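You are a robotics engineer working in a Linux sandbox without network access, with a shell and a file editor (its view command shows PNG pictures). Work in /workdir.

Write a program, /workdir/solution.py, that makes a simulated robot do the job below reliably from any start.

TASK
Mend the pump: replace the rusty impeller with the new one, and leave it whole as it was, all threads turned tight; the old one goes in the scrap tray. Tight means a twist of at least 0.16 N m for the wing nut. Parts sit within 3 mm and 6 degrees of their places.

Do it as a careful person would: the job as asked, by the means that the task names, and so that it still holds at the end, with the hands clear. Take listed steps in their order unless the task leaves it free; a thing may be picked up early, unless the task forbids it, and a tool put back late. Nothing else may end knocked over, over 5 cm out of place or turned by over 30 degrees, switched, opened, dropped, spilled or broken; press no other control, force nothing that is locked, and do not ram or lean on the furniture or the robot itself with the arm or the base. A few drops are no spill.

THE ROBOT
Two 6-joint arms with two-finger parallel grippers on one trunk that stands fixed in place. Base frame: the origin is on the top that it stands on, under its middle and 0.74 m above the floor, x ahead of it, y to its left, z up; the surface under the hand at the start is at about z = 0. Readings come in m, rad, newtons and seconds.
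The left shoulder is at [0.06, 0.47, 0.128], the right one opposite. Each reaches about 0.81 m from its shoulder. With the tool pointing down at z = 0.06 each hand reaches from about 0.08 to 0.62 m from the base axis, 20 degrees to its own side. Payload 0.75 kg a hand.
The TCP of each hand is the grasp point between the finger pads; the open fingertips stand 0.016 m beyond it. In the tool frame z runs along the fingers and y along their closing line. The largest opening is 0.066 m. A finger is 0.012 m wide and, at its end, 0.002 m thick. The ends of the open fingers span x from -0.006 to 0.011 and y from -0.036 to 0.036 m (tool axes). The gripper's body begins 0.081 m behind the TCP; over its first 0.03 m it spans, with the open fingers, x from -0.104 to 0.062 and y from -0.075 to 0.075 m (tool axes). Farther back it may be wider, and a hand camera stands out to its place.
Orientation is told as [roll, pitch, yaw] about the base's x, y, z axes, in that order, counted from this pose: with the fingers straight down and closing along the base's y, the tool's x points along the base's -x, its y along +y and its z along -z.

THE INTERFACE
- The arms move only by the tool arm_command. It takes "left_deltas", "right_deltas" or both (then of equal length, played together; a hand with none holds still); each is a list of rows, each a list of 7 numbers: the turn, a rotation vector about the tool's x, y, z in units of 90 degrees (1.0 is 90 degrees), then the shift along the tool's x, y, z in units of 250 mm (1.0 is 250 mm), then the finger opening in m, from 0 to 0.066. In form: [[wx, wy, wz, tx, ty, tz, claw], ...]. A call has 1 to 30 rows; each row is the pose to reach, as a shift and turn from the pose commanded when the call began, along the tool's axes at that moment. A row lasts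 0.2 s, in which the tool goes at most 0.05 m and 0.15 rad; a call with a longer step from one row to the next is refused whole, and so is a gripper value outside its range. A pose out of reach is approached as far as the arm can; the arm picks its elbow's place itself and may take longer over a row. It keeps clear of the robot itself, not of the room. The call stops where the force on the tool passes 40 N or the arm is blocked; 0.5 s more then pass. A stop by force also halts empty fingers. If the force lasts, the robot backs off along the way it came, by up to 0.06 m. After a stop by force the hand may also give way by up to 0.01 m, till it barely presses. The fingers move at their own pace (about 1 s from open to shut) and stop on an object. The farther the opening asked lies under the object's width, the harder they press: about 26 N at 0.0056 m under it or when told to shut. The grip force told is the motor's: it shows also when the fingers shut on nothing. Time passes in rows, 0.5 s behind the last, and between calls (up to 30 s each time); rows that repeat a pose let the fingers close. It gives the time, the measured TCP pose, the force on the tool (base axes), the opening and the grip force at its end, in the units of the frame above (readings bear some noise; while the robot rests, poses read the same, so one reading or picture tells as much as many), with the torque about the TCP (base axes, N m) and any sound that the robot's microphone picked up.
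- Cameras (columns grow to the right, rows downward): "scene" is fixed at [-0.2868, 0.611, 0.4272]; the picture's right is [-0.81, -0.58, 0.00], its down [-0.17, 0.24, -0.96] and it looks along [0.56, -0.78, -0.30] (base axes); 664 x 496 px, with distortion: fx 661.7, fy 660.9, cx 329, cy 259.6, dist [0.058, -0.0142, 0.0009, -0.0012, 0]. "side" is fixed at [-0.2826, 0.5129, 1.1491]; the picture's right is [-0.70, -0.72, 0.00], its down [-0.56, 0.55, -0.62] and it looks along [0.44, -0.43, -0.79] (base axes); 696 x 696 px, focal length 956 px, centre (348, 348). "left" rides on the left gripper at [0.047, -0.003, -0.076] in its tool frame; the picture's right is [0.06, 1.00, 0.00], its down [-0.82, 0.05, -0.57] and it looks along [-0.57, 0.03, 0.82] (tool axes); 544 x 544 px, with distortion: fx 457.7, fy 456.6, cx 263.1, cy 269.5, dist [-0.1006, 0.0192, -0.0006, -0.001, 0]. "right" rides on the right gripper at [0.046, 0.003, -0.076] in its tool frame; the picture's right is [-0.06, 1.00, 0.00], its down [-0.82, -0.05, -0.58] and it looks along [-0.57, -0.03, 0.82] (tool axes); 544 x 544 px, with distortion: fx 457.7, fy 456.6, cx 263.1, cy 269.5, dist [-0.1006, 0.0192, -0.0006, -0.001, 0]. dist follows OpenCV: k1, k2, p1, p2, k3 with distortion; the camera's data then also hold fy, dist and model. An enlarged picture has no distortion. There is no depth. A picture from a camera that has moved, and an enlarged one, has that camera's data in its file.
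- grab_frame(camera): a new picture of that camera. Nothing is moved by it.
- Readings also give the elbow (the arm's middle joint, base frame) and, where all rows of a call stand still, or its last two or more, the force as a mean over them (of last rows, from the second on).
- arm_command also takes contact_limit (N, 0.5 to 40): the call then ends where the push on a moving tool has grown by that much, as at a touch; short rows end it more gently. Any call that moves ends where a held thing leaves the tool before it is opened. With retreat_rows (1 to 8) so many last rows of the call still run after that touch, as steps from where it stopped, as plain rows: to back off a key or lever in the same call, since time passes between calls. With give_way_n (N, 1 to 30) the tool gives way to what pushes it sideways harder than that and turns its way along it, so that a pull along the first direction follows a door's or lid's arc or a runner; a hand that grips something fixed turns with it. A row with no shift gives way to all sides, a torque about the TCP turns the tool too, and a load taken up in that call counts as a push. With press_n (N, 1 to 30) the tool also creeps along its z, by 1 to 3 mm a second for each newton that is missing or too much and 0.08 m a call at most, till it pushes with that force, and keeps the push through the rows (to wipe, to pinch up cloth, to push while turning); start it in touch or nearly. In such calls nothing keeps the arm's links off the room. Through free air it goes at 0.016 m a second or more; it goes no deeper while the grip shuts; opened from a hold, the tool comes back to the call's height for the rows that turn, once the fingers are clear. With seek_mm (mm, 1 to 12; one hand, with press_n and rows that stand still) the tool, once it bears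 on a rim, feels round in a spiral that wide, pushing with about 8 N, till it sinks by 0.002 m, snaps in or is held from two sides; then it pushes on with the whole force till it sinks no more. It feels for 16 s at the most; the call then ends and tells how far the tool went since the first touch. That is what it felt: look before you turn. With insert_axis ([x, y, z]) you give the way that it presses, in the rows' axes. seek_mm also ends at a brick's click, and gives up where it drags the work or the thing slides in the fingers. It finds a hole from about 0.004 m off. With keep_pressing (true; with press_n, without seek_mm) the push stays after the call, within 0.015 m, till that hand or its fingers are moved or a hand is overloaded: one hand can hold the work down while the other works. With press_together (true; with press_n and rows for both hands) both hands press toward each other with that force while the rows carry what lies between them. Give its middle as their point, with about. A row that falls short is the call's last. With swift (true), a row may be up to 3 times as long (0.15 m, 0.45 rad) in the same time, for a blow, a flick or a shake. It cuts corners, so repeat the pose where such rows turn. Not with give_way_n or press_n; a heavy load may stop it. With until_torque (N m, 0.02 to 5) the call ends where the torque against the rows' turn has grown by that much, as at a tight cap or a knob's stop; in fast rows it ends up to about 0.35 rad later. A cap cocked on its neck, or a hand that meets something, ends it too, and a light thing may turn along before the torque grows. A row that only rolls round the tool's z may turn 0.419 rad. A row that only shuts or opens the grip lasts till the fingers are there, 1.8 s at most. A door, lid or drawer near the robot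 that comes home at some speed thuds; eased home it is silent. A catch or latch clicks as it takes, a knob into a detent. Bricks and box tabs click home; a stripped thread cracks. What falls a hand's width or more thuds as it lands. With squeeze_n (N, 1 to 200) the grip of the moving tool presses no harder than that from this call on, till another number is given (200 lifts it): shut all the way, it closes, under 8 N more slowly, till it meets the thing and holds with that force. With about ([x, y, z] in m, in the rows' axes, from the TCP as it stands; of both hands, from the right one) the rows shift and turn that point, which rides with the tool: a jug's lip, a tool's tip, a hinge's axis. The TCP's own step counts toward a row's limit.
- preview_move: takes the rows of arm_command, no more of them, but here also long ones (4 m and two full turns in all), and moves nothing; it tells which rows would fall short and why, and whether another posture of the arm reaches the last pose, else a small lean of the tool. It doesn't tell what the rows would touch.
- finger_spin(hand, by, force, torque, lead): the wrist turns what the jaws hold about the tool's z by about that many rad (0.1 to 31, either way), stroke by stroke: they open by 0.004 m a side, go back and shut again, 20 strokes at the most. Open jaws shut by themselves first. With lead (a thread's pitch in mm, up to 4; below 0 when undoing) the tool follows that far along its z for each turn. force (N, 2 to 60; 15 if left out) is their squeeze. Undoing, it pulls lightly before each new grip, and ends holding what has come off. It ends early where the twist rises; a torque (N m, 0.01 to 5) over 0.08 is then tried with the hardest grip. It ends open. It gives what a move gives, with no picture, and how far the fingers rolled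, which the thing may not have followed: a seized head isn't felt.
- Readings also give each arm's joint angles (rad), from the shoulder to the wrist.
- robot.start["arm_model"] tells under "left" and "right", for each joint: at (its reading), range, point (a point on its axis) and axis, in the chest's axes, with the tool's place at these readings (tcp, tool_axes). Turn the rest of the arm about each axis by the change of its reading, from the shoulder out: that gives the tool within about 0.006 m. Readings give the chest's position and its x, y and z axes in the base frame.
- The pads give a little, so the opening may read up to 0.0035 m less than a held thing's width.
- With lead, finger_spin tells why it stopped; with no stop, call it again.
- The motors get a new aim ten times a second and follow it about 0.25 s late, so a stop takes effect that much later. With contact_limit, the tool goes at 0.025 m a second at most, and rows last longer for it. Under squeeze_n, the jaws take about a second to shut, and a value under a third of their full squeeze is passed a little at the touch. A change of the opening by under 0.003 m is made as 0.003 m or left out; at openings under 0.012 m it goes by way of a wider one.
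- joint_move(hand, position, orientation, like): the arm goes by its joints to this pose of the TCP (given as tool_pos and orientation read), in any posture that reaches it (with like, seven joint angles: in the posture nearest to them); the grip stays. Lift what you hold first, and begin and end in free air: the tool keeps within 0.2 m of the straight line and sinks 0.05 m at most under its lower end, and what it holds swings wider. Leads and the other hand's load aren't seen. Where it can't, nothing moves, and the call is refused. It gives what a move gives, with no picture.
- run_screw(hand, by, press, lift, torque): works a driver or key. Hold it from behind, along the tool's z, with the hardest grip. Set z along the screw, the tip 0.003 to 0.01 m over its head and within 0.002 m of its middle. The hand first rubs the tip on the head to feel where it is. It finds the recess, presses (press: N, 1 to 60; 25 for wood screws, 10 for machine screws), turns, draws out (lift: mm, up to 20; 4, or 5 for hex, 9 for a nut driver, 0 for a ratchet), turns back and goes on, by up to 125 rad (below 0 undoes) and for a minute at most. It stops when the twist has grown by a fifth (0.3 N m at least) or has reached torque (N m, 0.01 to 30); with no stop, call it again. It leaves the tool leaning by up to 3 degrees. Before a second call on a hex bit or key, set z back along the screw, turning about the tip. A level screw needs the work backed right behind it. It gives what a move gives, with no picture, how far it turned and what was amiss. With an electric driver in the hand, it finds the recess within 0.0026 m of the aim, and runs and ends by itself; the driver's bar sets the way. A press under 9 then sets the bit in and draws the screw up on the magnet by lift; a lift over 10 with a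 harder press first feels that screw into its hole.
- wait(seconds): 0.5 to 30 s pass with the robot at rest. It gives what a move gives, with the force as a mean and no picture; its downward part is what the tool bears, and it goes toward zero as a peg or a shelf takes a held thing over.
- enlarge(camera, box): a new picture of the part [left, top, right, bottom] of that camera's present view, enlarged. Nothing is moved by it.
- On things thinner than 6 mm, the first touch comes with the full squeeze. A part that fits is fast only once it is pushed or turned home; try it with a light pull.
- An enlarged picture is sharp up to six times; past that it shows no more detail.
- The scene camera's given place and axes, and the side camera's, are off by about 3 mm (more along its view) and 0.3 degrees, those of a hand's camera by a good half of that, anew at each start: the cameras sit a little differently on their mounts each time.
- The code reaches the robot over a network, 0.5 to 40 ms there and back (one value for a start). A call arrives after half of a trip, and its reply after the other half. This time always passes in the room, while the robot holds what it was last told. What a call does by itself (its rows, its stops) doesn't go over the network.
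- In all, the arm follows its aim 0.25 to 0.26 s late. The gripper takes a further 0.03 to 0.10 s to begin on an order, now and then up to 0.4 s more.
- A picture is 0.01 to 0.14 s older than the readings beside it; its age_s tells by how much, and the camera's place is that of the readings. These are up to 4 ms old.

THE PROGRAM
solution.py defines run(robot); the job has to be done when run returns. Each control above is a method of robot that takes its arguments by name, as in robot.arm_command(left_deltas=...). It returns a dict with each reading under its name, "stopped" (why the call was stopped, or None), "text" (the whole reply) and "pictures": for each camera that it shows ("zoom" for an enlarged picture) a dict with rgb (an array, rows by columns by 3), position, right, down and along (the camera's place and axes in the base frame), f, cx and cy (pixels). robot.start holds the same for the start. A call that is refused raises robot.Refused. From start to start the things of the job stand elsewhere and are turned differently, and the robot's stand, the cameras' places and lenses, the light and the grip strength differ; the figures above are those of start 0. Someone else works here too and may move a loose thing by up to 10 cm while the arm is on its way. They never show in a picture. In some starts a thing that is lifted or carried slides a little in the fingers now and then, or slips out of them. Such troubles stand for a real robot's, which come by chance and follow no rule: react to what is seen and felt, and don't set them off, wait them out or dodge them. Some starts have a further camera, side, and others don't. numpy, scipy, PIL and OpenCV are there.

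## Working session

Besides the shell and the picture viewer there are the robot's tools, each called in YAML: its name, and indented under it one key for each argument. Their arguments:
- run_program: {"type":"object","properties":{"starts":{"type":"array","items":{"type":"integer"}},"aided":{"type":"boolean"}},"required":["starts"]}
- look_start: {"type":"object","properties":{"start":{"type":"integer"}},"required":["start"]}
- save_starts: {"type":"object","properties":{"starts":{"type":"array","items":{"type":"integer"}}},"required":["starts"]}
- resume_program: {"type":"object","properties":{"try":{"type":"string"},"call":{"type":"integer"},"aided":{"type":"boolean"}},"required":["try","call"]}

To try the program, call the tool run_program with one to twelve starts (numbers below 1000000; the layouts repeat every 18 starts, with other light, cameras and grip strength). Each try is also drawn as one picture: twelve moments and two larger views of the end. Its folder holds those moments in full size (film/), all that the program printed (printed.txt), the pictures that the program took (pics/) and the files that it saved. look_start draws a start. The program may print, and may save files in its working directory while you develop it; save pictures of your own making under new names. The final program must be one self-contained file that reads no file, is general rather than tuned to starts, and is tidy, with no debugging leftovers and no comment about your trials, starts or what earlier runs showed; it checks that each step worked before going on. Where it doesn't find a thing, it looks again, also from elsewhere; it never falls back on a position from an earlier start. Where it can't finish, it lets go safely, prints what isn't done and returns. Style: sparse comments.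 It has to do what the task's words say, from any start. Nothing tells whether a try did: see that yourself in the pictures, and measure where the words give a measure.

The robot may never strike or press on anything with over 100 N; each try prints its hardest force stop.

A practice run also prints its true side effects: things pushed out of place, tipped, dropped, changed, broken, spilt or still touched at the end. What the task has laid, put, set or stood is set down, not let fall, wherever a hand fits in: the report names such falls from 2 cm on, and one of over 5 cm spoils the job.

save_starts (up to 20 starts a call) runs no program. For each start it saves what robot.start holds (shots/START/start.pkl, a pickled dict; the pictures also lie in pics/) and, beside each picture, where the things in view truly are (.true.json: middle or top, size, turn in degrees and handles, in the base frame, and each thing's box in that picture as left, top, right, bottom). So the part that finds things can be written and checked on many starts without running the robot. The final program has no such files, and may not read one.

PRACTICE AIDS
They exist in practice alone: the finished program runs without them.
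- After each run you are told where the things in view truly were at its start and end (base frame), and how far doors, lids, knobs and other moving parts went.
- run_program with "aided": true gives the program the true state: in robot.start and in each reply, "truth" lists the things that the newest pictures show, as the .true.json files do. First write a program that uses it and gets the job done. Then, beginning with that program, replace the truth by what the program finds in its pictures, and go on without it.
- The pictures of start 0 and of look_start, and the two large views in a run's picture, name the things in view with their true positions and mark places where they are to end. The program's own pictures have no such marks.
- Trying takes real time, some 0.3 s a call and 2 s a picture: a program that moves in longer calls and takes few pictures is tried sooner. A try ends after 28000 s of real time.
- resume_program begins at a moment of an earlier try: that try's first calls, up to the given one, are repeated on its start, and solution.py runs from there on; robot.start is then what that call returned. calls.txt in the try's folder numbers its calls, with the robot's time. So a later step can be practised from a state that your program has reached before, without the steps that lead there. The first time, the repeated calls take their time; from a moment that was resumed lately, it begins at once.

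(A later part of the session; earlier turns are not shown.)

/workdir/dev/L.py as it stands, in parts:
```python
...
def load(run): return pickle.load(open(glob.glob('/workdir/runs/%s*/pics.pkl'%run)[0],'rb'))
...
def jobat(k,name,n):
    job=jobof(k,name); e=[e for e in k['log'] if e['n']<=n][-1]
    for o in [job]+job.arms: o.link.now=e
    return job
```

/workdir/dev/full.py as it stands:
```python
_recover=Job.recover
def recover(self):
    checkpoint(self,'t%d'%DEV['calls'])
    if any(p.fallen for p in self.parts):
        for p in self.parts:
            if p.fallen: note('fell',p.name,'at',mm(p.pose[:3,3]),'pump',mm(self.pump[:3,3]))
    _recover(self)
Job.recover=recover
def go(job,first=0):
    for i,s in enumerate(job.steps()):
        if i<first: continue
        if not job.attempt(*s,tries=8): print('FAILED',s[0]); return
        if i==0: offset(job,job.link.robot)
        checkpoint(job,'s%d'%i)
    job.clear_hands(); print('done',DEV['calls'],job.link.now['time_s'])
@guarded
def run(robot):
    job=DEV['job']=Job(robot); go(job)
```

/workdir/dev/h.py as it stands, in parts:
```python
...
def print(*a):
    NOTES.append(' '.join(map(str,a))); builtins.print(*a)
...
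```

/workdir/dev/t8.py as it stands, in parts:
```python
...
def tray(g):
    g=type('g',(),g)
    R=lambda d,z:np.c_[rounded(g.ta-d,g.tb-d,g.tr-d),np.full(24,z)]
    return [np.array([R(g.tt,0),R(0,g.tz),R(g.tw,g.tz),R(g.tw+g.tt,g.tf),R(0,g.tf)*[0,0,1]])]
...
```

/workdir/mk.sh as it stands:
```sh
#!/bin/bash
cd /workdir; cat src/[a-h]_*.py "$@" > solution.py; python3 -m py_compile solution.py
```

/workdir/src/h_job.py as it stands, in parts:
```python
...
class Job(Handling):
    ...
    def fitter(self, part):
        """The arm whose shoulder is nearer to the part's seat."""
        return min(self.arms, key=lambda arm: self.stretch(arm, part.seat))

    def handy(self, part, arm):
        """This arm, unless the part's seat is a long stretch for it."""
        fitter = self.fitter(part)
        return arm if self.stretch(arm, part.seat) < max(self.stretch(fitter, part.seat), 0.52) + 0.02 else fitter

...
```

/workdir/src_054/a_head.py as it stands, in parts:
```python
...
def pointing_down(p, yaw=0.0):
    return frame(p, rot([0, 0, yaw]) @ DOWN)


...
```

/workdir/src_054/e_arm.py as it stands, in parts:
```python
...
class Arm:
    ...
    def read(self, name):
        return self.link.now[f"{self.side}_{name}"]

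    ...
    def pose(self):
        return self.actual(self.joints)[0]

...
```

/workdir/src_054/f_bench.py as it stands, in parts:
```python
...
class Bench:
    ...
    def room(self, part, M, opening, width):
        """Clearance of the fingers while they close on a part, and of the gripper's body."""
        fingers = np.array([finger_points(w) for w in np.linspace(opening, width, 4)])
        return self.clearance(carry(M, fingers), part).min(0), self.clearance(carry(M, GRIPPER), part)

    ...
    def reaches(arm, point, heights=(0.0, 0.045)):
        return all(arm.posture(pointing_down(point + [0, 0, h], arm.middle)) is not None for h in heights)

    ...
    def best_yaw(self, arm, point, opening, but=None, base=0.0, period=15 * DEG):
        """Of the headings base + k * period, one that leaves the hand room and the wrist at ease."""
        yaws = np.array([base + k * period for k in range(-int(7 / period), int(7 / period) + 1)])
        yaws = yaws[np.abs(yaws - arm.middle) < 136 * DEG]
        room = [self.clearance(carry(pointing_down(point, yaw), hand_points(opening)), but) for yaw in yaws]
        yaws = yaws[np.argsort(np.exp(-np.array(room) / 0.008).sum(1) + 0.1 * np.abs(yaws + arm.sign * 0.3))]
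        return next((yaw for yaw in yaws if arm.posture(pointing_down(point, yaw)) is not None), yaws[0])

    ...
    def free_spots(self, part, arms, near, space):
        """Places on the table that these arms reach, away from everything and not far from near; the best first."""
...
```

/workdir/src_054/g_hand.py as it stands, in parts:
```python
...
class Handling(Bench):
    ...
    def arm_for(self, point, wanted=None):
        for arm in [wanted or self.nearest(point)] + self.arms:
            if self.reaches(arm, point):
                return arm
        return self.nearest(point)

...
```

run_program:
  starts: [100,101,102,103,104,105,106,107,108,109,110,111]
  aided: false

```text
start 100: the program ran to its end; ended at 1012 s after 824 calls; force stops 0; side effects: none; picture: runs/054_start100/film.png
truly, at the start (base frame, m): new impeller middle [0.27, -0.074, 0.014], turned -132.0 degrees; pump cover middle [0.26, 0.047, 0.109], turned -90.0 degrees; wing nut middle [0.26, 0.105, 0.113], turned -90.0 degrees; wing nut middle [0.26, -0.011, 0.113], turned -90.0 degrees; rusty impeller middle [0.26, 0.047, 0.094], turned -90.0 degrees; scrap top [0.326, 0.185, 0.004], turned -75.0 degrees; scrap tray middle [0.326, 0.185, 0.014], turned -75.0 degrees; pump leaflet middle [0.551, -0.066, 0.133], turned -94.0 degrees
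truly, at the end (base frame, m): new impeller middle [0.26, 0.047, 0.094], turned -92.0 degrees; pump cover middle [0.26, 0.047, 0.109], turned -90.0 degrees; wing nut middle [0.26, 0.105, 0.113], turned -87.0 degrees; wing nut middle [0.26, -0.011, 0.113], turned 20.0 degrees; rusty impeller middle [0.327, 0.182, 0.018], turned -115.0 degrees; scrap top [0.326, 0.185, 0.004], turned -75.0 degrees; scrap tray middle [0.326, 0.185, 0.014], turned -75.0 degrees
The pump is mended.

start 101: the program ran to its end; ended at 971 s after 783 calls; force stops 0; side effects: none; picture: runs/054_start101/film.png
truly, at the start (base frame, m): new impeller middle [0.289, -0.258, 0.014], turned 50.0 degrees; pump cover middle [0.21, -0.003, 0.109], turned -90.0 degrees; wing nut middle [0.21, 0.055, 0.113], turned -90.0 degrees; wing nut middle [0.21, -0.061, 0.113], turned -90.0 degrees; rusty impeller middle [0.21, -0.003, 0.094], turned -90.0 degrees; scrap top [0.299, 0.235, 0.004], turned -120.0 degrees; pump leaflet middle [0.5, -0.032, 0.133], turned -93.0 degrees; scrap tray middle [0.299, 0.235, 0.014], turned -120.0 degrees
truly, at the end (base frame, m): new impeller middle [0.21, -0.003, 0.094], turned 28.0 degrees; pump cover middle [0.21, -0.003, 0.109], turned -90.0 degrees; wing nut middle [0.21, 0.055, 0.113], turned -76.0 degrees; wing nut middle [0.21, -0.061, 0.113], turned 38.0 degrees; rusty impeller middle [0.301, 0.233, 0.018], turned -123.0 degrees; scrap top [0.299, 0.235, 0.004], turned -120.0 degrees; scrap tray middle [0.299, 0.235, 0.014], turned -120.0 degrees; tool battery middle [0.23, 0.79, 0.168], turned -90.0 degrees
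The pump is mended.

start 102: the program ran to its end; ended at 1050 s after 853 calls; force stops 0; side effects: none; picture: runs/054_start102/film.png
truly, at the start (base frame, m): new impeller middle [0.332, -0.186, 0.014], turned -106.0 degrees; pump cover middle [0.26, 0.047, 0.109], turned -90.0 degrees; wing nut middle [0.26, 0.105, 0.113], turned -90.0 degrees; wing nut middle [0.26, -0.011, 0.113], turned -90.0 degrees; rusty impeller middle [0.26, 0.047, 0.094], turned -90.0 degrees; scrap top [0.21, 0.21, 0.004], turned 153.0 degrees; scrap tray middle [0.21, 0.21, 0.014], turned 153.0 degrees; pump leaflet middle [0.524, 0.171, 0.133], turned -80.0 degrees
truly, at the end (base frame, m): new impeller middle [0.26, 0.047, 0.094], turned -30.0 degrees; pump cover middle [0.26, 0.047, 0.109], turned -90.0 degrees; wing nut middle [0.26, 0.105, 0.113], turned -77.0 degrees; wing nut middle [0.26, -0.011, 0.113], turned 45.0 degrees; rusty impeller middle [0.213, 0.208, 0.018], turned -84.0 degrees; scrap top [0.21, 0.21, 0.004], turned 153.0 degrees; scrap tray middle [0.21, 0.21, 0.014], turned 153.0 degrees; pump leaflet middle [0.524, 0.171, 0.133], turned -80.0 degrees
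The pump is mended.

start 103: the program ran to its end; ended at 998 s after 802 calls; force stops 0; side effects: none; picture: runs/054_start103/film.png
truly, at the start (base frame, m): new impeller middle [0.292, -0.136, 0.014], turned -80.0 degrees; pump cover middle [0.31, -0.003, 0.109], turned -90.0 degrees; wing nut middle [0.31, 0.055, 0.113], turned -90.0 degrees; wing nut middle [0.31, -0.061, 0.113], turned -90.0 degrees; rusty impeller middle [0.31, -0.003, 0.094], turned -90.0 degrees; scrap top [0.294, 0.17, 0.004], turned -44.0 degrees; scrap tray middle [0.294, 0.17, 0.014], turned -44.0 degrees; pump leaflet middle [0.533, 0.049, 0.133], turned -75.0 degrees
truly, at the end (base frame, m): new impeller middle [0.31, -0.003, 0.094], turned -31.0 degrees; pump cover middle [0.31, -0.003, 0.109], turned -90.0 degrees; wing nut middle [0.31, 0.055, 0.113], turned -74.0 degrees; wing nut middle [0.31, -0.061, 0.113], turned 44.0 degrees; rusty impeller middle [0.294, 0.17, 0.018], turned -71.0 degrees; scrap top [0.294, 0.17, 0.004], turned -44.0 degrees; scrap tray middle [0.294, 0.17, 0.014], turned -44.0 degrees
The pump is mended.

start 104: the program ran to its end; ended at 1855 s after 1297 calls; force stops 0; side effects: none; picture: runs/054_start104/film.png
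truly, at the start (base frame, m): new impeller middle [0.171, -0.005, 0.014], turned 34.0 degrees; pump cover middle [0.26, -0.053, 0.109], turned -90.0 degrees; wing nut middle [0.26, 0.005, 0.113], turned -90.0 degrees; wing nut middle [0.26, -0.111, 0.113], turned -90.0 degrees; scrap top [0.242, 0.119, 0.004], turned -101.0 degrees; scrap tray middle [0.242, 0.119, 0.014], turned -101.0 degrees; pump leaflet middle [0.537, 0.045, 0.133], turned -89.0 degrees
truly, at the end (base frame, m): new impeller middle [0.26, -0.053, 0.094], turned 90.0 degrees; pump cover middle [0.26, -0.053, 0.109], turned -90.0 degrees; wing nut middle [0.26, 0.005, 0.113], turned -77.0 degrees; wing nut middle [0.26, -0.111, 0.113], turned 24.0 degrees; rusty impeller middle [0.239, 0.116, 0.018], turned 28.0 degrees; scrap top [0.242, 0.119, 0.004], turned -101.0 degrees; scrap tray middle [0.242, 0.119, 0.014], turned -101.0 degrees; tool battery middle [0.28, 0.74, 0.168], turned -90.0 degrees
While trying to put the rusty impeller in the scrap tray: the fingers missed the rusty impeller
While trying to put the rusty impeller in the scrap tray: the rusty impeller is out of reach
While trying to put the rusty impeller in the scrap tray: the rusty impeller slipped out of the fingers
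While trying to put the rusty impeller in the scrap tray: the rusty impeller is out of reach
While trying to put the rusty impeller in the scrap tray: the rusty impeller slipped out of the fingers
The pump is mended.

start 105: the program ran to its end; ended at 995 s after 783 calls; force stops 0; side effects: none; picture: runs/054_start105/film.png
truly, at the start (base frame, m): new impeller middle [0.351, -0.184, 0.014], turned 114.0 degrees; pump cover middle [0.31, -0.003, 0.109], turned -90.0 degrees; wing nut middle [0.31, 0.055, 0.113], turned -90.0 degrees; wing nut middle [0.31, -0.061, 0.113], turned -90.0 degrees; rusty impeller middle [0.31, -0.003, 0.094], turned -90.0 degrees; scrap top [0.273, 0.158, 0.004], turned -138.0 degrees; scrap tray middle [0.273, 0.158, 0.014], turned -138.0 degrees; pump leaflet middle [0.543, -0.042, 0.133], turned -91.0 degrees
truly, at the end (base frame, m): new impeller middle [0.31, -0.003, 0.094], turned 90.0 degrees; pump cover middle [0.31, -0.004, 0.109], turned -90.0 degrees; wing nut middle [0.31, 0.055, 0.113], turned -81.0 degrees; wing nut middle [0.31, -0.061, 0.113], turned 43.0 degrees; rusty impeller middle [0.274, 0.157, 0.018], turned -147.0 degrees; scrap top [0.273, 0.158, 0.004], turned -138.0 degrees; scrap tray middle [0.273, 0.158, 0.014], turned -138.0 degrees; tool battery middle [0.33, 0.79, 0.168], turned -90.0 degrees
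The pump is mended.

start 106: the program ran to its end; ended at 990 s after 794 calls; force stops 0; side effects: none; picture: runs/054_start106/film.png
truly, at the start (base frame, m): new impeller middle [0.312, -0.116, 0.014], turned -33.0 degrees; pump cover middle [0.31, -0.003, 0.109], turned -90.0 degrees; wing nut middle [0.31, 0.055, 0.113], turned -90.0 degrees; wing nut middle [0.31, -0.061, 0.113], turned -90.0 degrees; rusty impeller middle [0.31, -0.003, 0.094], turned -90.0 degrees; scrap top [0.389, 0.122, 0.004], turned 172.0 degrees; scrap tray middle [0.389, 0.122, 0.014], turned 172.0 degrees; pump leaflet middle [0.611, -0.133, 0.133], turned -85.0 degrees
truly, at the end (base frame, m): new impeller middle [0.31, -0.003, 0.094], turned -91.0 degrees; pump cover middle [0.31, -0.003, 0.109], turned -90.0 degrees; wing nut middle [0.31, 0.055, 0.113], turned -75.0 degrees; wing nut middle [0.31, -0.061, 0.113], turned 43.0 degrees; rusty impeller middle [0.389, 0.122, 0.018], turned -70.0 degrees; scrap top [0.389, 0.122, 0.004], turned 172.0 degrees; scrap tray middle [0.389, 0.122, 0.014], turned 172.0 degrees
The pump is mended.

start 107: the program ran to its end; ended at 967 s after 766 calls; force stops 0; side effects: none; picture: runs/054_start107/film.png
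truly, at the start (base frame, m): new impeller middle [0.202, -0.237, 0.014], turned -44.0 degrees; pump cover middle [0.16, 0.047, 0.109], turned -90.0 degrees; wing nut middle [0.16, 0.105, 0.113], turned -90.0 degrees; wing nut middle [0.16, -0.011, 0.113], turned -90.0 degrees; scrap top [0.164, 0.281, 0.004], turned -76.0 degrees; pump leaflet middle [0.383, 0.071, 0.133], turned -90.0 degrees; scrap tray middle [0.164, 0.281, 0.014], turned -76.0 degrees
truly, at the end (base frame, m): new impeller middle [0.16, 0.047, 0.094], turned -31.0 degrees; pump cover middle [0.16, 0.047, 0.109], turned -90.0 degrees; wing nut middle [0.16, 0.105, 0.113], turned -72.0 degrees; wing nut middle [0.16, -0.011, 0.113], turned 42.0 degrees; rusty impeller middle [0.164, 0.279, 0.018], turned -103.0 degrees; scrap top [0.164, 0.281, 0.004], turned -76.0 degrees; scrap tray middle [0.164, 0.281, 0.014], turned -76.0 degrees; pump leaflet middle [0.383, 0.071, 0.133], turned -90.0 degrees
The pump is mended.

start 108: the program ran to its end; ended at 1000 s after 808 calls; force stops 0; side effects: none; picture: runs/054_start108/film.png
truly, at the start (base frame, m): new impeller middle [0.186, -0.137, 0.014], turned 3.0 degrees; pump cover middle [0.31, -0.003, 0.109], turned -90.0 degrees; wing nut middle [0.31, 0.055, 0.113], turned -90.0 degrees; wing nut middle [0.31, -0.061, 0.113], turned -90.0 degrees; rusty impeller middle [0.31, -0.003, 0.094], turned -90.0 degrees; scrap top [0.271, 0.153, 0.004], turned 179.0 degrees; scrap tray middle [0.271, 0.153, 0.014], turned 179.0 degrees; pump leaflet middle [0.614, -0.097, 0.133], turned -93.0 degrees
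truly, at the end (base frame, m): new impeller middle [0.31, -0.003, 0.094], turned 29.0 degrees; pump cover middle [0.31, -0.003, 0.109], turned -90.0 degrees; wing nut middle [0.31, 0.055, 0.113], turned -73.0 degrees; wing nut middle [0.31, -0.061, 0.113], turned 42.0 degrees; rusty impeller middle [0.272, 0.151, 0.018], turned -43.0 degrees; scrap top [0.271, 0.153, 0.004], turned 179.0 degrees; scrap tray middle [0.271, 0.153, 0.014], turned 179.0 degrees; tool battery middle [0.33, 0.79, 0.168], turned -90.0 degrees
The pump is mended.

start 109: the program ran to its end; ended at 1104 s after 835 calls; force stops 0; side effects: none; picture: runs/054_start109/film.png
truly, at the start (base frame, m): new impeller middle [0.395, -0.327, 0.014], turned 28.0 degrees; pump cover middle [0.26, -0.053, 0.109], turned -90.0 degrees; wing nut middle [0.26, 0.005, 0.113], turned -90.0 degrees; wing nut middle [0.26, -0.111, 0.113], turned -90.0 degrees; rusty impeller middle [0.26, -0.053, 0.094], turned -90.0 degrees; scrap top [0.265, 0.163, 0.004], turned -22.0 degrees; scrap tray middle [0.265, 0.163, 0.014], turned -22.0 degrees; pump leaflet middle [0.565, 0.075, 0.133], turned -91.0 degrees
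truly, at the end (base frame, m): new impeller middle [0.26, -0.053, 0.094], turned 30.0 degrees; pump cover middle [0.26, -0.053, 0.109], turned -90.0 degrees; wing nut middle [0.26, 0.005, 0.113], turned -66.0 degrees; wing nut middle [0.26, -0.111, 0.113], turned 23.0 degrees; rusty impeller middle [0.265, 0.162, 0.018], turned -143.0 degrees; scrap top [0.265, 0.163, 0.004], turned -22.0 degrees; scrap tray middle [0.265, 0.163, 0.014], turned -22.0 degrees; tool battery middle [0.28, 0.74, 0.168], turned -90.0 degrees
While trying to put the rusty impeller in the scrap tray: the rusty impeller slipped out of the fingers
The pump is mended.

start 110: the program ran to its end; ended at 1086 s after 842 calls; force stops 0; side effects: none; picture: runs/054_start110/film.png
truly, at the start (base frame, m): new impeller middle [0.282, -0.158, 0.014], turned 107.0 degrees; pump cover middle [0.26, -0.053, 0.109], turned -90.0 degrees; wing nut middle [0.26, 0.005, 0.113], turned -90.0 degrees; wing nut middle [0.26, -0.111, 0.113], turned -90.0 degrees; rusty impeller middle [0.26, -0.053, 0.094], turned -90.0 degrees; scrap top [0.171, 0.138, 0.004], turned -105.0 degrees; pump leaflet middle [0.477, -0.063, 0.133], turned -101.0 degrees; scrap tray middle [0.171, 0.138, 0.014], turned -105.0 degrees
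truly, at the end (base frame, m): new impeller middle [0.26, -0.053, 0.094], turned 29.0 degrees; pump cover middle [0.26, -0.053, 0.109], turned -90.0 degrees; wing nut middle [0.26, 0.005, 0.113], turned -68.0 degrees; wing nut middle [0.26, -0.111, 0.113], turned 34.0 degrees; rusty impeller middle [0.172, 0.136, 0.018], turned -3.0 degrees; scrap top [0.171, 0.138, 0.004], turned -105.0 degrees; scrap tray middle [0.171, 0.138, 0.014], turned -105.0 degrees; tool battery middle [0.28, 0.74, 0.168], turned -90.0 degrees; pump leaflet middle [0.477, -0.063, 0.133], turned -101.0 degrees
While trying to put the rusty impeller in the scrap tray: the fingers missed the rusty impeller
While trying to put the rusty impeller in the scrap tray: the rusty impeller is no longer where it was
The pump is mended.

start 111: the program ran to its end; ended at 1037 s after 767 calls; force stops 0; side effects: none; picture: runs/054_start111/film.png
truly, at the start (base frame, m): new impeller middle [0.384, -0.203, 0.014], turned 8.0 degrees; pump cover middle [0.31, -0.003, 0.109], turned -90.0 degrees; wing nut middle [0.31, 0.055, 0.113], turned -90.0 degrees; wing nut middle [0.31, -0.061, 0.113], turned -90.0 degrees; rusty impeller middle [0.31, -0.003, 0.094], turned -90.0 degrees; scrap top [0.381, 0.133, 0.004], turned -93.0 degrees; scrap tray middle [0.381, 0.133, 0.014], turned -93.0 degrees; pump leaflet middle [0.605, -0.098, 0.133], turned -96.0 degrees
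truly, at the end (base frame, m): new impeller middle [0.31, -0.003, 0.094], turned 29.0 degrees; pump cover middle [0.31, -0.003, 0.109], turned -90.0 degrees; wing nut middle [0.31, 0.055, 0.113], turned -73.0 degrees; wing nut middle [0.31, -0.061, 0.113], turned 44.0 degrees; rusty impeller middle [0.382, 0.133, 0.018], turned -118.0 degrees; scrap top [0.381, 0.133, 0.004], turned -93.0 degrees; scrap tray middle [0.381, 0.133, 0.014], turned -93.0 degrees
The pump is mended.
```

View /workdir/runs/054_start104/film.png

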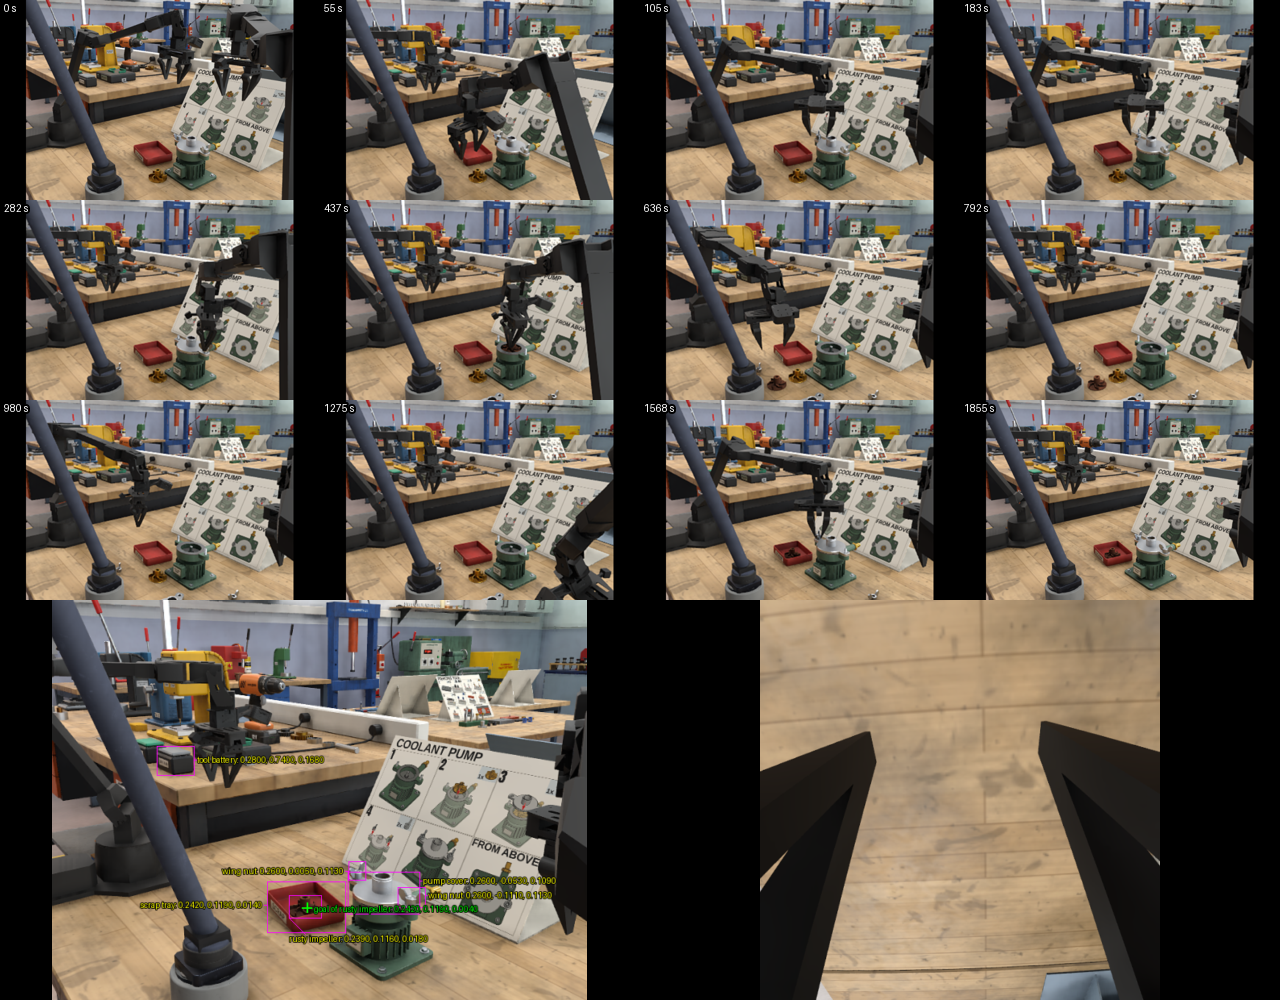

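```bash
cd /workdir; ls runs/054_start104 runs/054_start104/pics | head -20; ls runs/054_start104/pics | wc -l; sed -n 300,310p runs/054_start104/calls.txt | cut -c1-220; grep -i -n "stop\|thud\|heard" runs/054_start104/calls.txt | cut -c1-200 | head -20
```

```text
runs/054_start104:
calls.txt
film
film.png
pics
printed.txt
solution.py

runs/054_start104/pics:
000_left.json
000_left.png
000_right.json
000_right.png
000_scene.json
000_scene.png
000_side.json
000_side.png
007_left.json
007_left.png
009_left.json
264
300 398.2 s arm_command
301 399.1 s arm_command
302 400.0 s arm_command
303 400.9 s arm_command
304 401.8 s arm_command
305 402.7 s arm_command
306 403.6 s arm_command
307 404.5 s arm_command
308 405.4 s arm_command
309 406.3 s arm_command
310 407.2 s arm_command
```

```bash
cd /workdir && ./mk.sh dev/h.py dev/full.py && python3 -c "import solution"
```

```text
(no output)
```

run_program:
  starts: [104,110]
  aided: true

```text
start 104: the program ran to its end; ended at 1885 s after 1286 calls; force stops 0; side effects: none; picture: runs/055_start104/film.png
truly, at the start (base frame, m): new impeller middle [0.171, -0.005, 0.014], turned 34.0 degrees; pump cover middle [0.26, -0.053, 0.109], turned -90.0 degrees; wing nut middle [0.26, 0.005, 0.113], turned -90.0 degrees; wing nut middle [0.26, -0.111, 0.113], turned -90.0 degrees; scrap top [0.242, 0.119, 0.004], turned -101.0 degrees; scrap tray middle [0.242, 0.119, 0.014], turned -101.0 degrees; pump leaflet middle [0.537, 0.045, 0.133], turned -89.0 degrees
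truly, at the end (base frame, m): new impeller middle [0.26, -0.053, 0.094], turned 89.0 degrees; pump cover middle [0.259, -0.053, 0.109], turned -90.0 degrees; wing nut middle [0.26, 0.005, 0.113], turned -63.0 degrees; wing nut middle [0.26, -0.111, 0.113], turned 40.0 degrees; rusty impeller middle [0.237, 0.114, 0.018], turned 118.0 degrees; scrap top [0.242, 0.119, 0.004], turned -101.0 degrees; scrap tray middle [0.242, 0.119, 0.014], turned -101.0 degrees; tool battery middle [0.28, 0.74, 0.168], turned -90.0 degrees
While trying to put the rusty impeller in the scrap tray: the fingers missed the rusty impeller
While trying to put the rusty impeller in the scrap tray: the fingers missed the rusty impeller
[512] STOP stopped in row 5 (right hand): the held thing left the tool; the comma
While trying to put the rusty impeller in the scrap tray: the rusty impeller slipped out of the fingers
While trying to put the rusty impeller in the scrap tray: the rusty impeller is out of reach
[802] STOP stopped in row 7 (right hand): the held thing left the tool; the comma
While trying to put the rusty impeller in the scrap tray: the rusty impeller slipped out of the fingers
[847] STOP stopped in row 1 (right hand): the held thing left the tool; the comma
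While trying to put the rusty impeller in the scrap tray: the rusty impeller slipped out of the fingers
done 1286 1884.7

start 110: the program ran to its end; ended at 1008 s after 779 calls; force stops 0; side effects: none; picture: runs/055_start110/film.png
truly, at the start (base frame, m): new impeller middle [0.282, -0.158, 0.014], turned 107.0 degrees; pump cover middle [0.26, -0.053, 0.109], turned -90.0 degrees; wing nut middle [0.26, 0.005, 0.113], turned -90.0 degrees; wing nut middle [0.26, -0.111, 0.113], turned -90.0 degrees; rusty impeller middle [0.26, -0.053, 0.094], turned -90.0 degrees; scrap top [0.171, 0.138, 0.004], turned -105.0 degrees; pump leaflet middle [0.477, -0.063, 0.133], turned -101.0 degrees; scrap tray middle [0.171, 0.138, 0.014], turned -105.0 degrees
truly, at the end (base frame, m): new impeller middle [0.26, -0.053, 0.094], turned 30.0 degrees; pump cover middle [0.26, -0.053, 0.109], turned -90.0 degrees; wing nut middle [0.26, 0.005, 0.113], turned -68.0 degrees; wing nut middle [0.26, -0.111, 0.113], turned 32.0 degrees; rusty impeller middle [0.173, 0.137, 0.018], turned -79.0 degrees; scrap top [0.171, 0.138, 0.004], turned -105.0 degrees; scrap tray middle [0.171, 0.138, 0.014], turned -105.0 degrees; tool battery middle [0.28, 0.74, 0.168], turned -90.0 degrees; pump leaflet middle [0.477, -0.063, 0.133], turned -101.0 degrees
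done 779 1008.4
```

```bash
cd /workdir; grep -E "room|plan|stand up|While|set down|shut|====|impeller at|drag|fell|rocked" runs/055_start104/notes.txt | awk '{n=$1; gsub(/[\[\]]/,"",n); if (n+0>0) c=n+0; if (c>=285 && c<=960) print}' | sed -E 's/  */ /g; s/rusty impeller ?//; s/While trying to put the in the scrap tray/!/' | cut -c1-110 | head -120
```

```text
[294] rocked 0.0056 [ 0.7 0.9 4.2 -2.1 0.9 -0. ] 7.8806 9.5422
[301] impeller at 0.0038
[302] shut 0.0173
[320] rocked 0.0056 [ 0.2 -1.1 6.8 2.2 -1.2 -0.1] 7.9326 8.8649
[332] impeller at 0.0061
[333] shut 0.0173
[351] rocked 0.0058 [-0.2 -1.2 9.5 2.2 -1.2 -0. ] 8.1153 9.5380
[365] impeller at 0.0092
[366] shut 0.0173
[387] rocked 0.0107 [ 0.5 1.9 17.8 -1.8 0.8 0.1] 5.0145 10.2366
[397] impeller at 0.0139
[398] shut 0.0204
!: the fingers missed the rusty impeller
[399] ==== t399, t=492
[415] impeller at 0.0125
[416] shut 0.0204
!: the fingers missed the rusty impeller
[417] ==== t417, t=513
[433] impeller at 0.0132
[434] shut 0.0173
[445] rocked 0.0186 [ 6.2 13.1 28.7 1.4 -0.6 0.1] 3.6687 10.8060
[452] set down [-0.3 0.5 0.1 0.1 -0. -0.1]
[459] room -0.0119
[459] plan 1.0474 right 0.0180 0.0320 [-0.4 -0.3 -0.9] 0.0001
[472] shut 0.0170
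[475] stand up [ 1. 0.5 0.1 0. -0.1 -0.1] 0.9861 [ 0.5 -0.1 -0.9] [ 269.9 -338. 0. ]
[479] room 0.0682
[488] shut 0.0170
[494] set down [ 0.6 0.5 0.2 -0. -0.1 0.1]
[500] room -0.0118
[500] plan 1.0406 right 0.0180 0.0320 [-0.4 -0.3 -0.9] 0.0001
[510] shut 0.0173
!: the rusty impeller slipped out of the fingers
[513] ==== t513, t=666
[513] fell at [126400. -29700. 60700.] pump [266300. -48900. 100000.]
[525] room -0.0154
[525] plan 1.0268 right 0.0180 0.0320 [-0.4 -0.4 -0.9] 0.0001
[536] shut 0.0173
[539] stand up [ 1.3 1.4 1. 0. 0. -0.1] 1.0884 [ 0.5 -0.1 -0.9] [ 359.9 -307.9 0. ]
[543] room 0.0513
[549] shut 0.0170
[555] set down [ 0.6 0.7 -0.1 0.1 -0. -0. ]
[561] room -0.0116
[561] plan 1.0412 right 0.0180 0.0320 [-0.4 -0.3 -0.9] 0.0001
[572] shut 0.0170
[578] stand up [ 1.2 1.2 1.8 0.2 -0.4 0.1] 0.7680 [ 0.5 -0.1 -0.9] [ 360. -307.9 0. ]
[582] room 0.0508
[589] shut 0.0170
[595] set down [ 0.8 0.6 0.6 0.1 -0.1 -0.2]
[601] room -0.0122
[601] plan 1.0556 right 0.0180 0.0320 [-0.3 -0.4 -0.9] 0.0001
[611] shut 0.0170
[614] stand up [ 0.8 0.1 0.8 0.1 -0.2 -0.3] 0.7275 [ 0.5 -0.1 -0.9] [ 360. -308. 0.]
[618] room 0.0525
[626] shut 0.0173
[632] set down [ 1. 0.7 0.5 0.3 0. -0.1]
[638] room -0.0112
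[638] plan 1.0409 right 0.0180 0.0320 [-0.4 -0.3 -0.9] 0.0001
[649] shut 0.0170
[652] stand up [ 0.3 0.8 0.7 0.2 -0.1 -0.1] 0.7530 [ 0.5 -0.1 -0.9] [ 360. -308. 0.]
[656] room 0.0522
[661] shut 0.0170
[667] set down [ 1.1 0.6 0.1 0.1 -0.2 -0.2]
!: the rusty impeller is out of reach
[670] ==== t670, t=979
[679] room -0.0113
[679] plan 1.0368 right 0.0180 0.0320 [-0.4 -0.4 -0.9] 0.0001
[690] shut 0.0173
[693] stand up [ 1.3 1.2 0.9 0.2 0.1 -0.1] 0.7515 [ 0.5 -0.1 -0.9] [ 360. -308. 0.]
[697] room 0.0523
[704] shut 0.0170
[710] set down [ 0.7 0.5 0.2 0.2 -0.1 -0.1]
[716] room -0.0119
[716] plan 1.0404 right 0.0180 0.0320 [-0.4 -0.4 -0.9] 0.0001
[725] shut 0.0170
[728] stand up [ 0.7 1.8 1.2 0.3 -0. -0.1] 0.6840 [ 0.5 -0.1 -0.9] [ 360. -308. 0.]
[732] room 0.0513
[740] shut 0.0170
[746] set down [ 1.7 0.4 0.2 0.2 0.1 -0.1]
[752] room -0.0112
[752] plan 1.0355 right 0.0180 0.0320 [-0.4 -0.3 -0.9] 0.0001
[765] shut 0.0167
[768] stand up [ 1.9 1.1 1.1 0.2 -0.2 -0.4] 0.6697 [ 0.5 -0.1 -0.9] [ 360. -308. 0.]
[772] room 0.0512
[780] shut 0.0173
[786] set down [-0.2 1.3 0.2 0.1 0. 0. ]
[792] room -0.0122
[792] plan 1.0465 right 0.0180 0.0320 [-0.4 -0.3 -0.9] 0.0001
[801] shut 0.0170
!: the rusty impeller slipped out of the fingers
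[803] ==== t803, t=1234
[803] fell at [108000. 6500. 28200.] pump [266300. -48900. 100000.]
[813] room -0.0163
[813] plan 1.0304 right 0.0180 0.0320 [-0.4 -0.3 -0.9] 0.0001
[824] shut 0.0170
[827] stand up [ 1.4 1. 1. 0.4 -0.1 -0.3] 0.9253 [ 0.5 -0.1 -0.9] [ 360. -307.9 0. ]
[831] room 0.0516
[844] shut 0.0170
!: the rusty impeller slipped out of the fingers
[848] ==== t848, t=1318
[848] fell at [ 362800. -304900. 16800.] pump [266300. -48900. 100000.]
[859] room 0.0507
[868] shut 0.0170
[874] set down [ 0.6 0.5 0.8 0.4 -0.2 -0.1]
[880] room 0.0205
[894] shut 0.0170
[902] set down [-3.7 -3.1 0.6 -0.1 -0.4 -0.8]
[910] ==== s6, t=1414
[914] room 0.0092
[920] shut new impeller 0.0173
[957] ==== s7, t=1464
[959] room 0.0332
```

```bash
cd /workdir && cat > dev/t22.py <<'P'
exec(open('/workdir/dev/L.py').read())
seen=set()
for r in sorted(glob.glob('/workdir/runs/0[45][2458]_start*'))[::-1]:
    s=int(r.split('start')[1])
    if s%18 in seen or not os.path.exists(r+'/pics.pkl'): continue
    k=pickle.load(open(r+'/pics.pkl','rb'))[1]
    if 's5' not in k['states']: continue
    seen.add(s%18)
    job=jobat(k,'s5',k['states']['s5'][0]); job.leeway=0
    old=job.old; old.arm=job.arms[1]; old.seated=False
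    ex=job.handy(old, job.arm_for(job.tray.pose[:3,3])); ta=job.arm_for(job.tray.pose[:3,3])
    nw=job.arm_for(job.new.pose[:3,3],job.fitter(job.new))
    out=[]; t=time.time()
    try:
      for spot in itertools.islice(job.free_spots(old,job.arms,job.pump,0.085),6):
        rooms=[]
        for a in job.arms:
            p=spot+[0,0,old.height]; yaw=job.best_yaw(a,p,old.opening,old)
            rooms.append(np.hstack(job.room(old,pointing_down(p,yaw),old.opening,old.width)).min()*1e3)
        out.append('(%.0f,%.0f):%.0f/%.0f%s'%(spot[0]*1e3,spot[1]*1e3,*rooms,'' if all(job.reaches(a,spot) for a in job.arms) else '!'))
    except Trouble as e: out.append(str(e))
    print(s%18,'pump',(job.pump[:2,3]*1e3).round(),'HO' if ex is not ta else '  ','HN' if job.handy(job.new,nw) is not nw else '  ',' '.join(out),'%.1fs'%(time.time()-t))
P
python3 dev/t22.py
```

```text
2 pump [264. -57.] HO    (132,4):4/4 (132,-50):15/15 (96,40):-6/-6 0.1s
14 pump [266. -49.] HO    (108,4):-11/-7 (378,4):20/3 0.1s
17 pump [168.  45.]       (90,-68):-3/-3 (228,-74):12/12 0.1s
12 pump [258.  50.]    HN (132,-50):15/17 (138,4):9/9 (102,-92):13/13 (198,-56):3/3 (162,-92):39/37 (348,-26):3/5 0.3s
6 pump [264.  52.]    HN (138,-44):17/17 (144,10):14/14 (114,-92):21/21 (168,-86):38/34 0.2s
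5 pump [308.   1.]       (108,-98):21/21 (186,-86):27/27 (102,46):-3/-3 (108,-44):-7/-7 0.2s
8 pump [314.  52.]    HN (120,-8):-4/-4 (198,10):17/17 (102,-86):9/9 (96,58):-13/-13 0.2s
1 pump [262. -53.] HO    (138,-14):8/8 (384,-2):12/12 (222,64):3/3 (84,58):-6/-6 0.2s
0 pump [308.  -3.]       (186,-38):23/23 (132,-50):15/15 (96,-92):8/8 (108,-2):-9/-17 (102,100):18/18 (162,94):26/26 0.3s
16 pump [309.  -1.]       (108,-86):13/13 (114,100):21/24 (198,-44):18/18 (198,88):23/23 (102,-20):-11/-7 (96,52):-8/-16 0.3s
15 pump [309.  -5.]       (204,-20):3/3 (102,94):14/14 (204,70):8/8 0.1s
13 pump [312.  -3.]       (198,-26):11/11 (126,-38):7/7 (108,10):-6/-3 (90,100):10/10 (96,-80):1/1 (216,70):16/16 0.3s
11 pump [208.   0.]       (102,10):-10/-6 (90,-104):13/13 (90,76):-7/-7 (102,-50):-11/-3 (324,34):17/3 0.2s
10 pump [256.  46.]       (126,4):1/1 (150,58):3/3 (90,58):-7/-7 (84,-56):-8/-8 0.2s
9 pump [259.  48.]       (120,34):-0/-0 (90,76):-7/-7 0.1s
```

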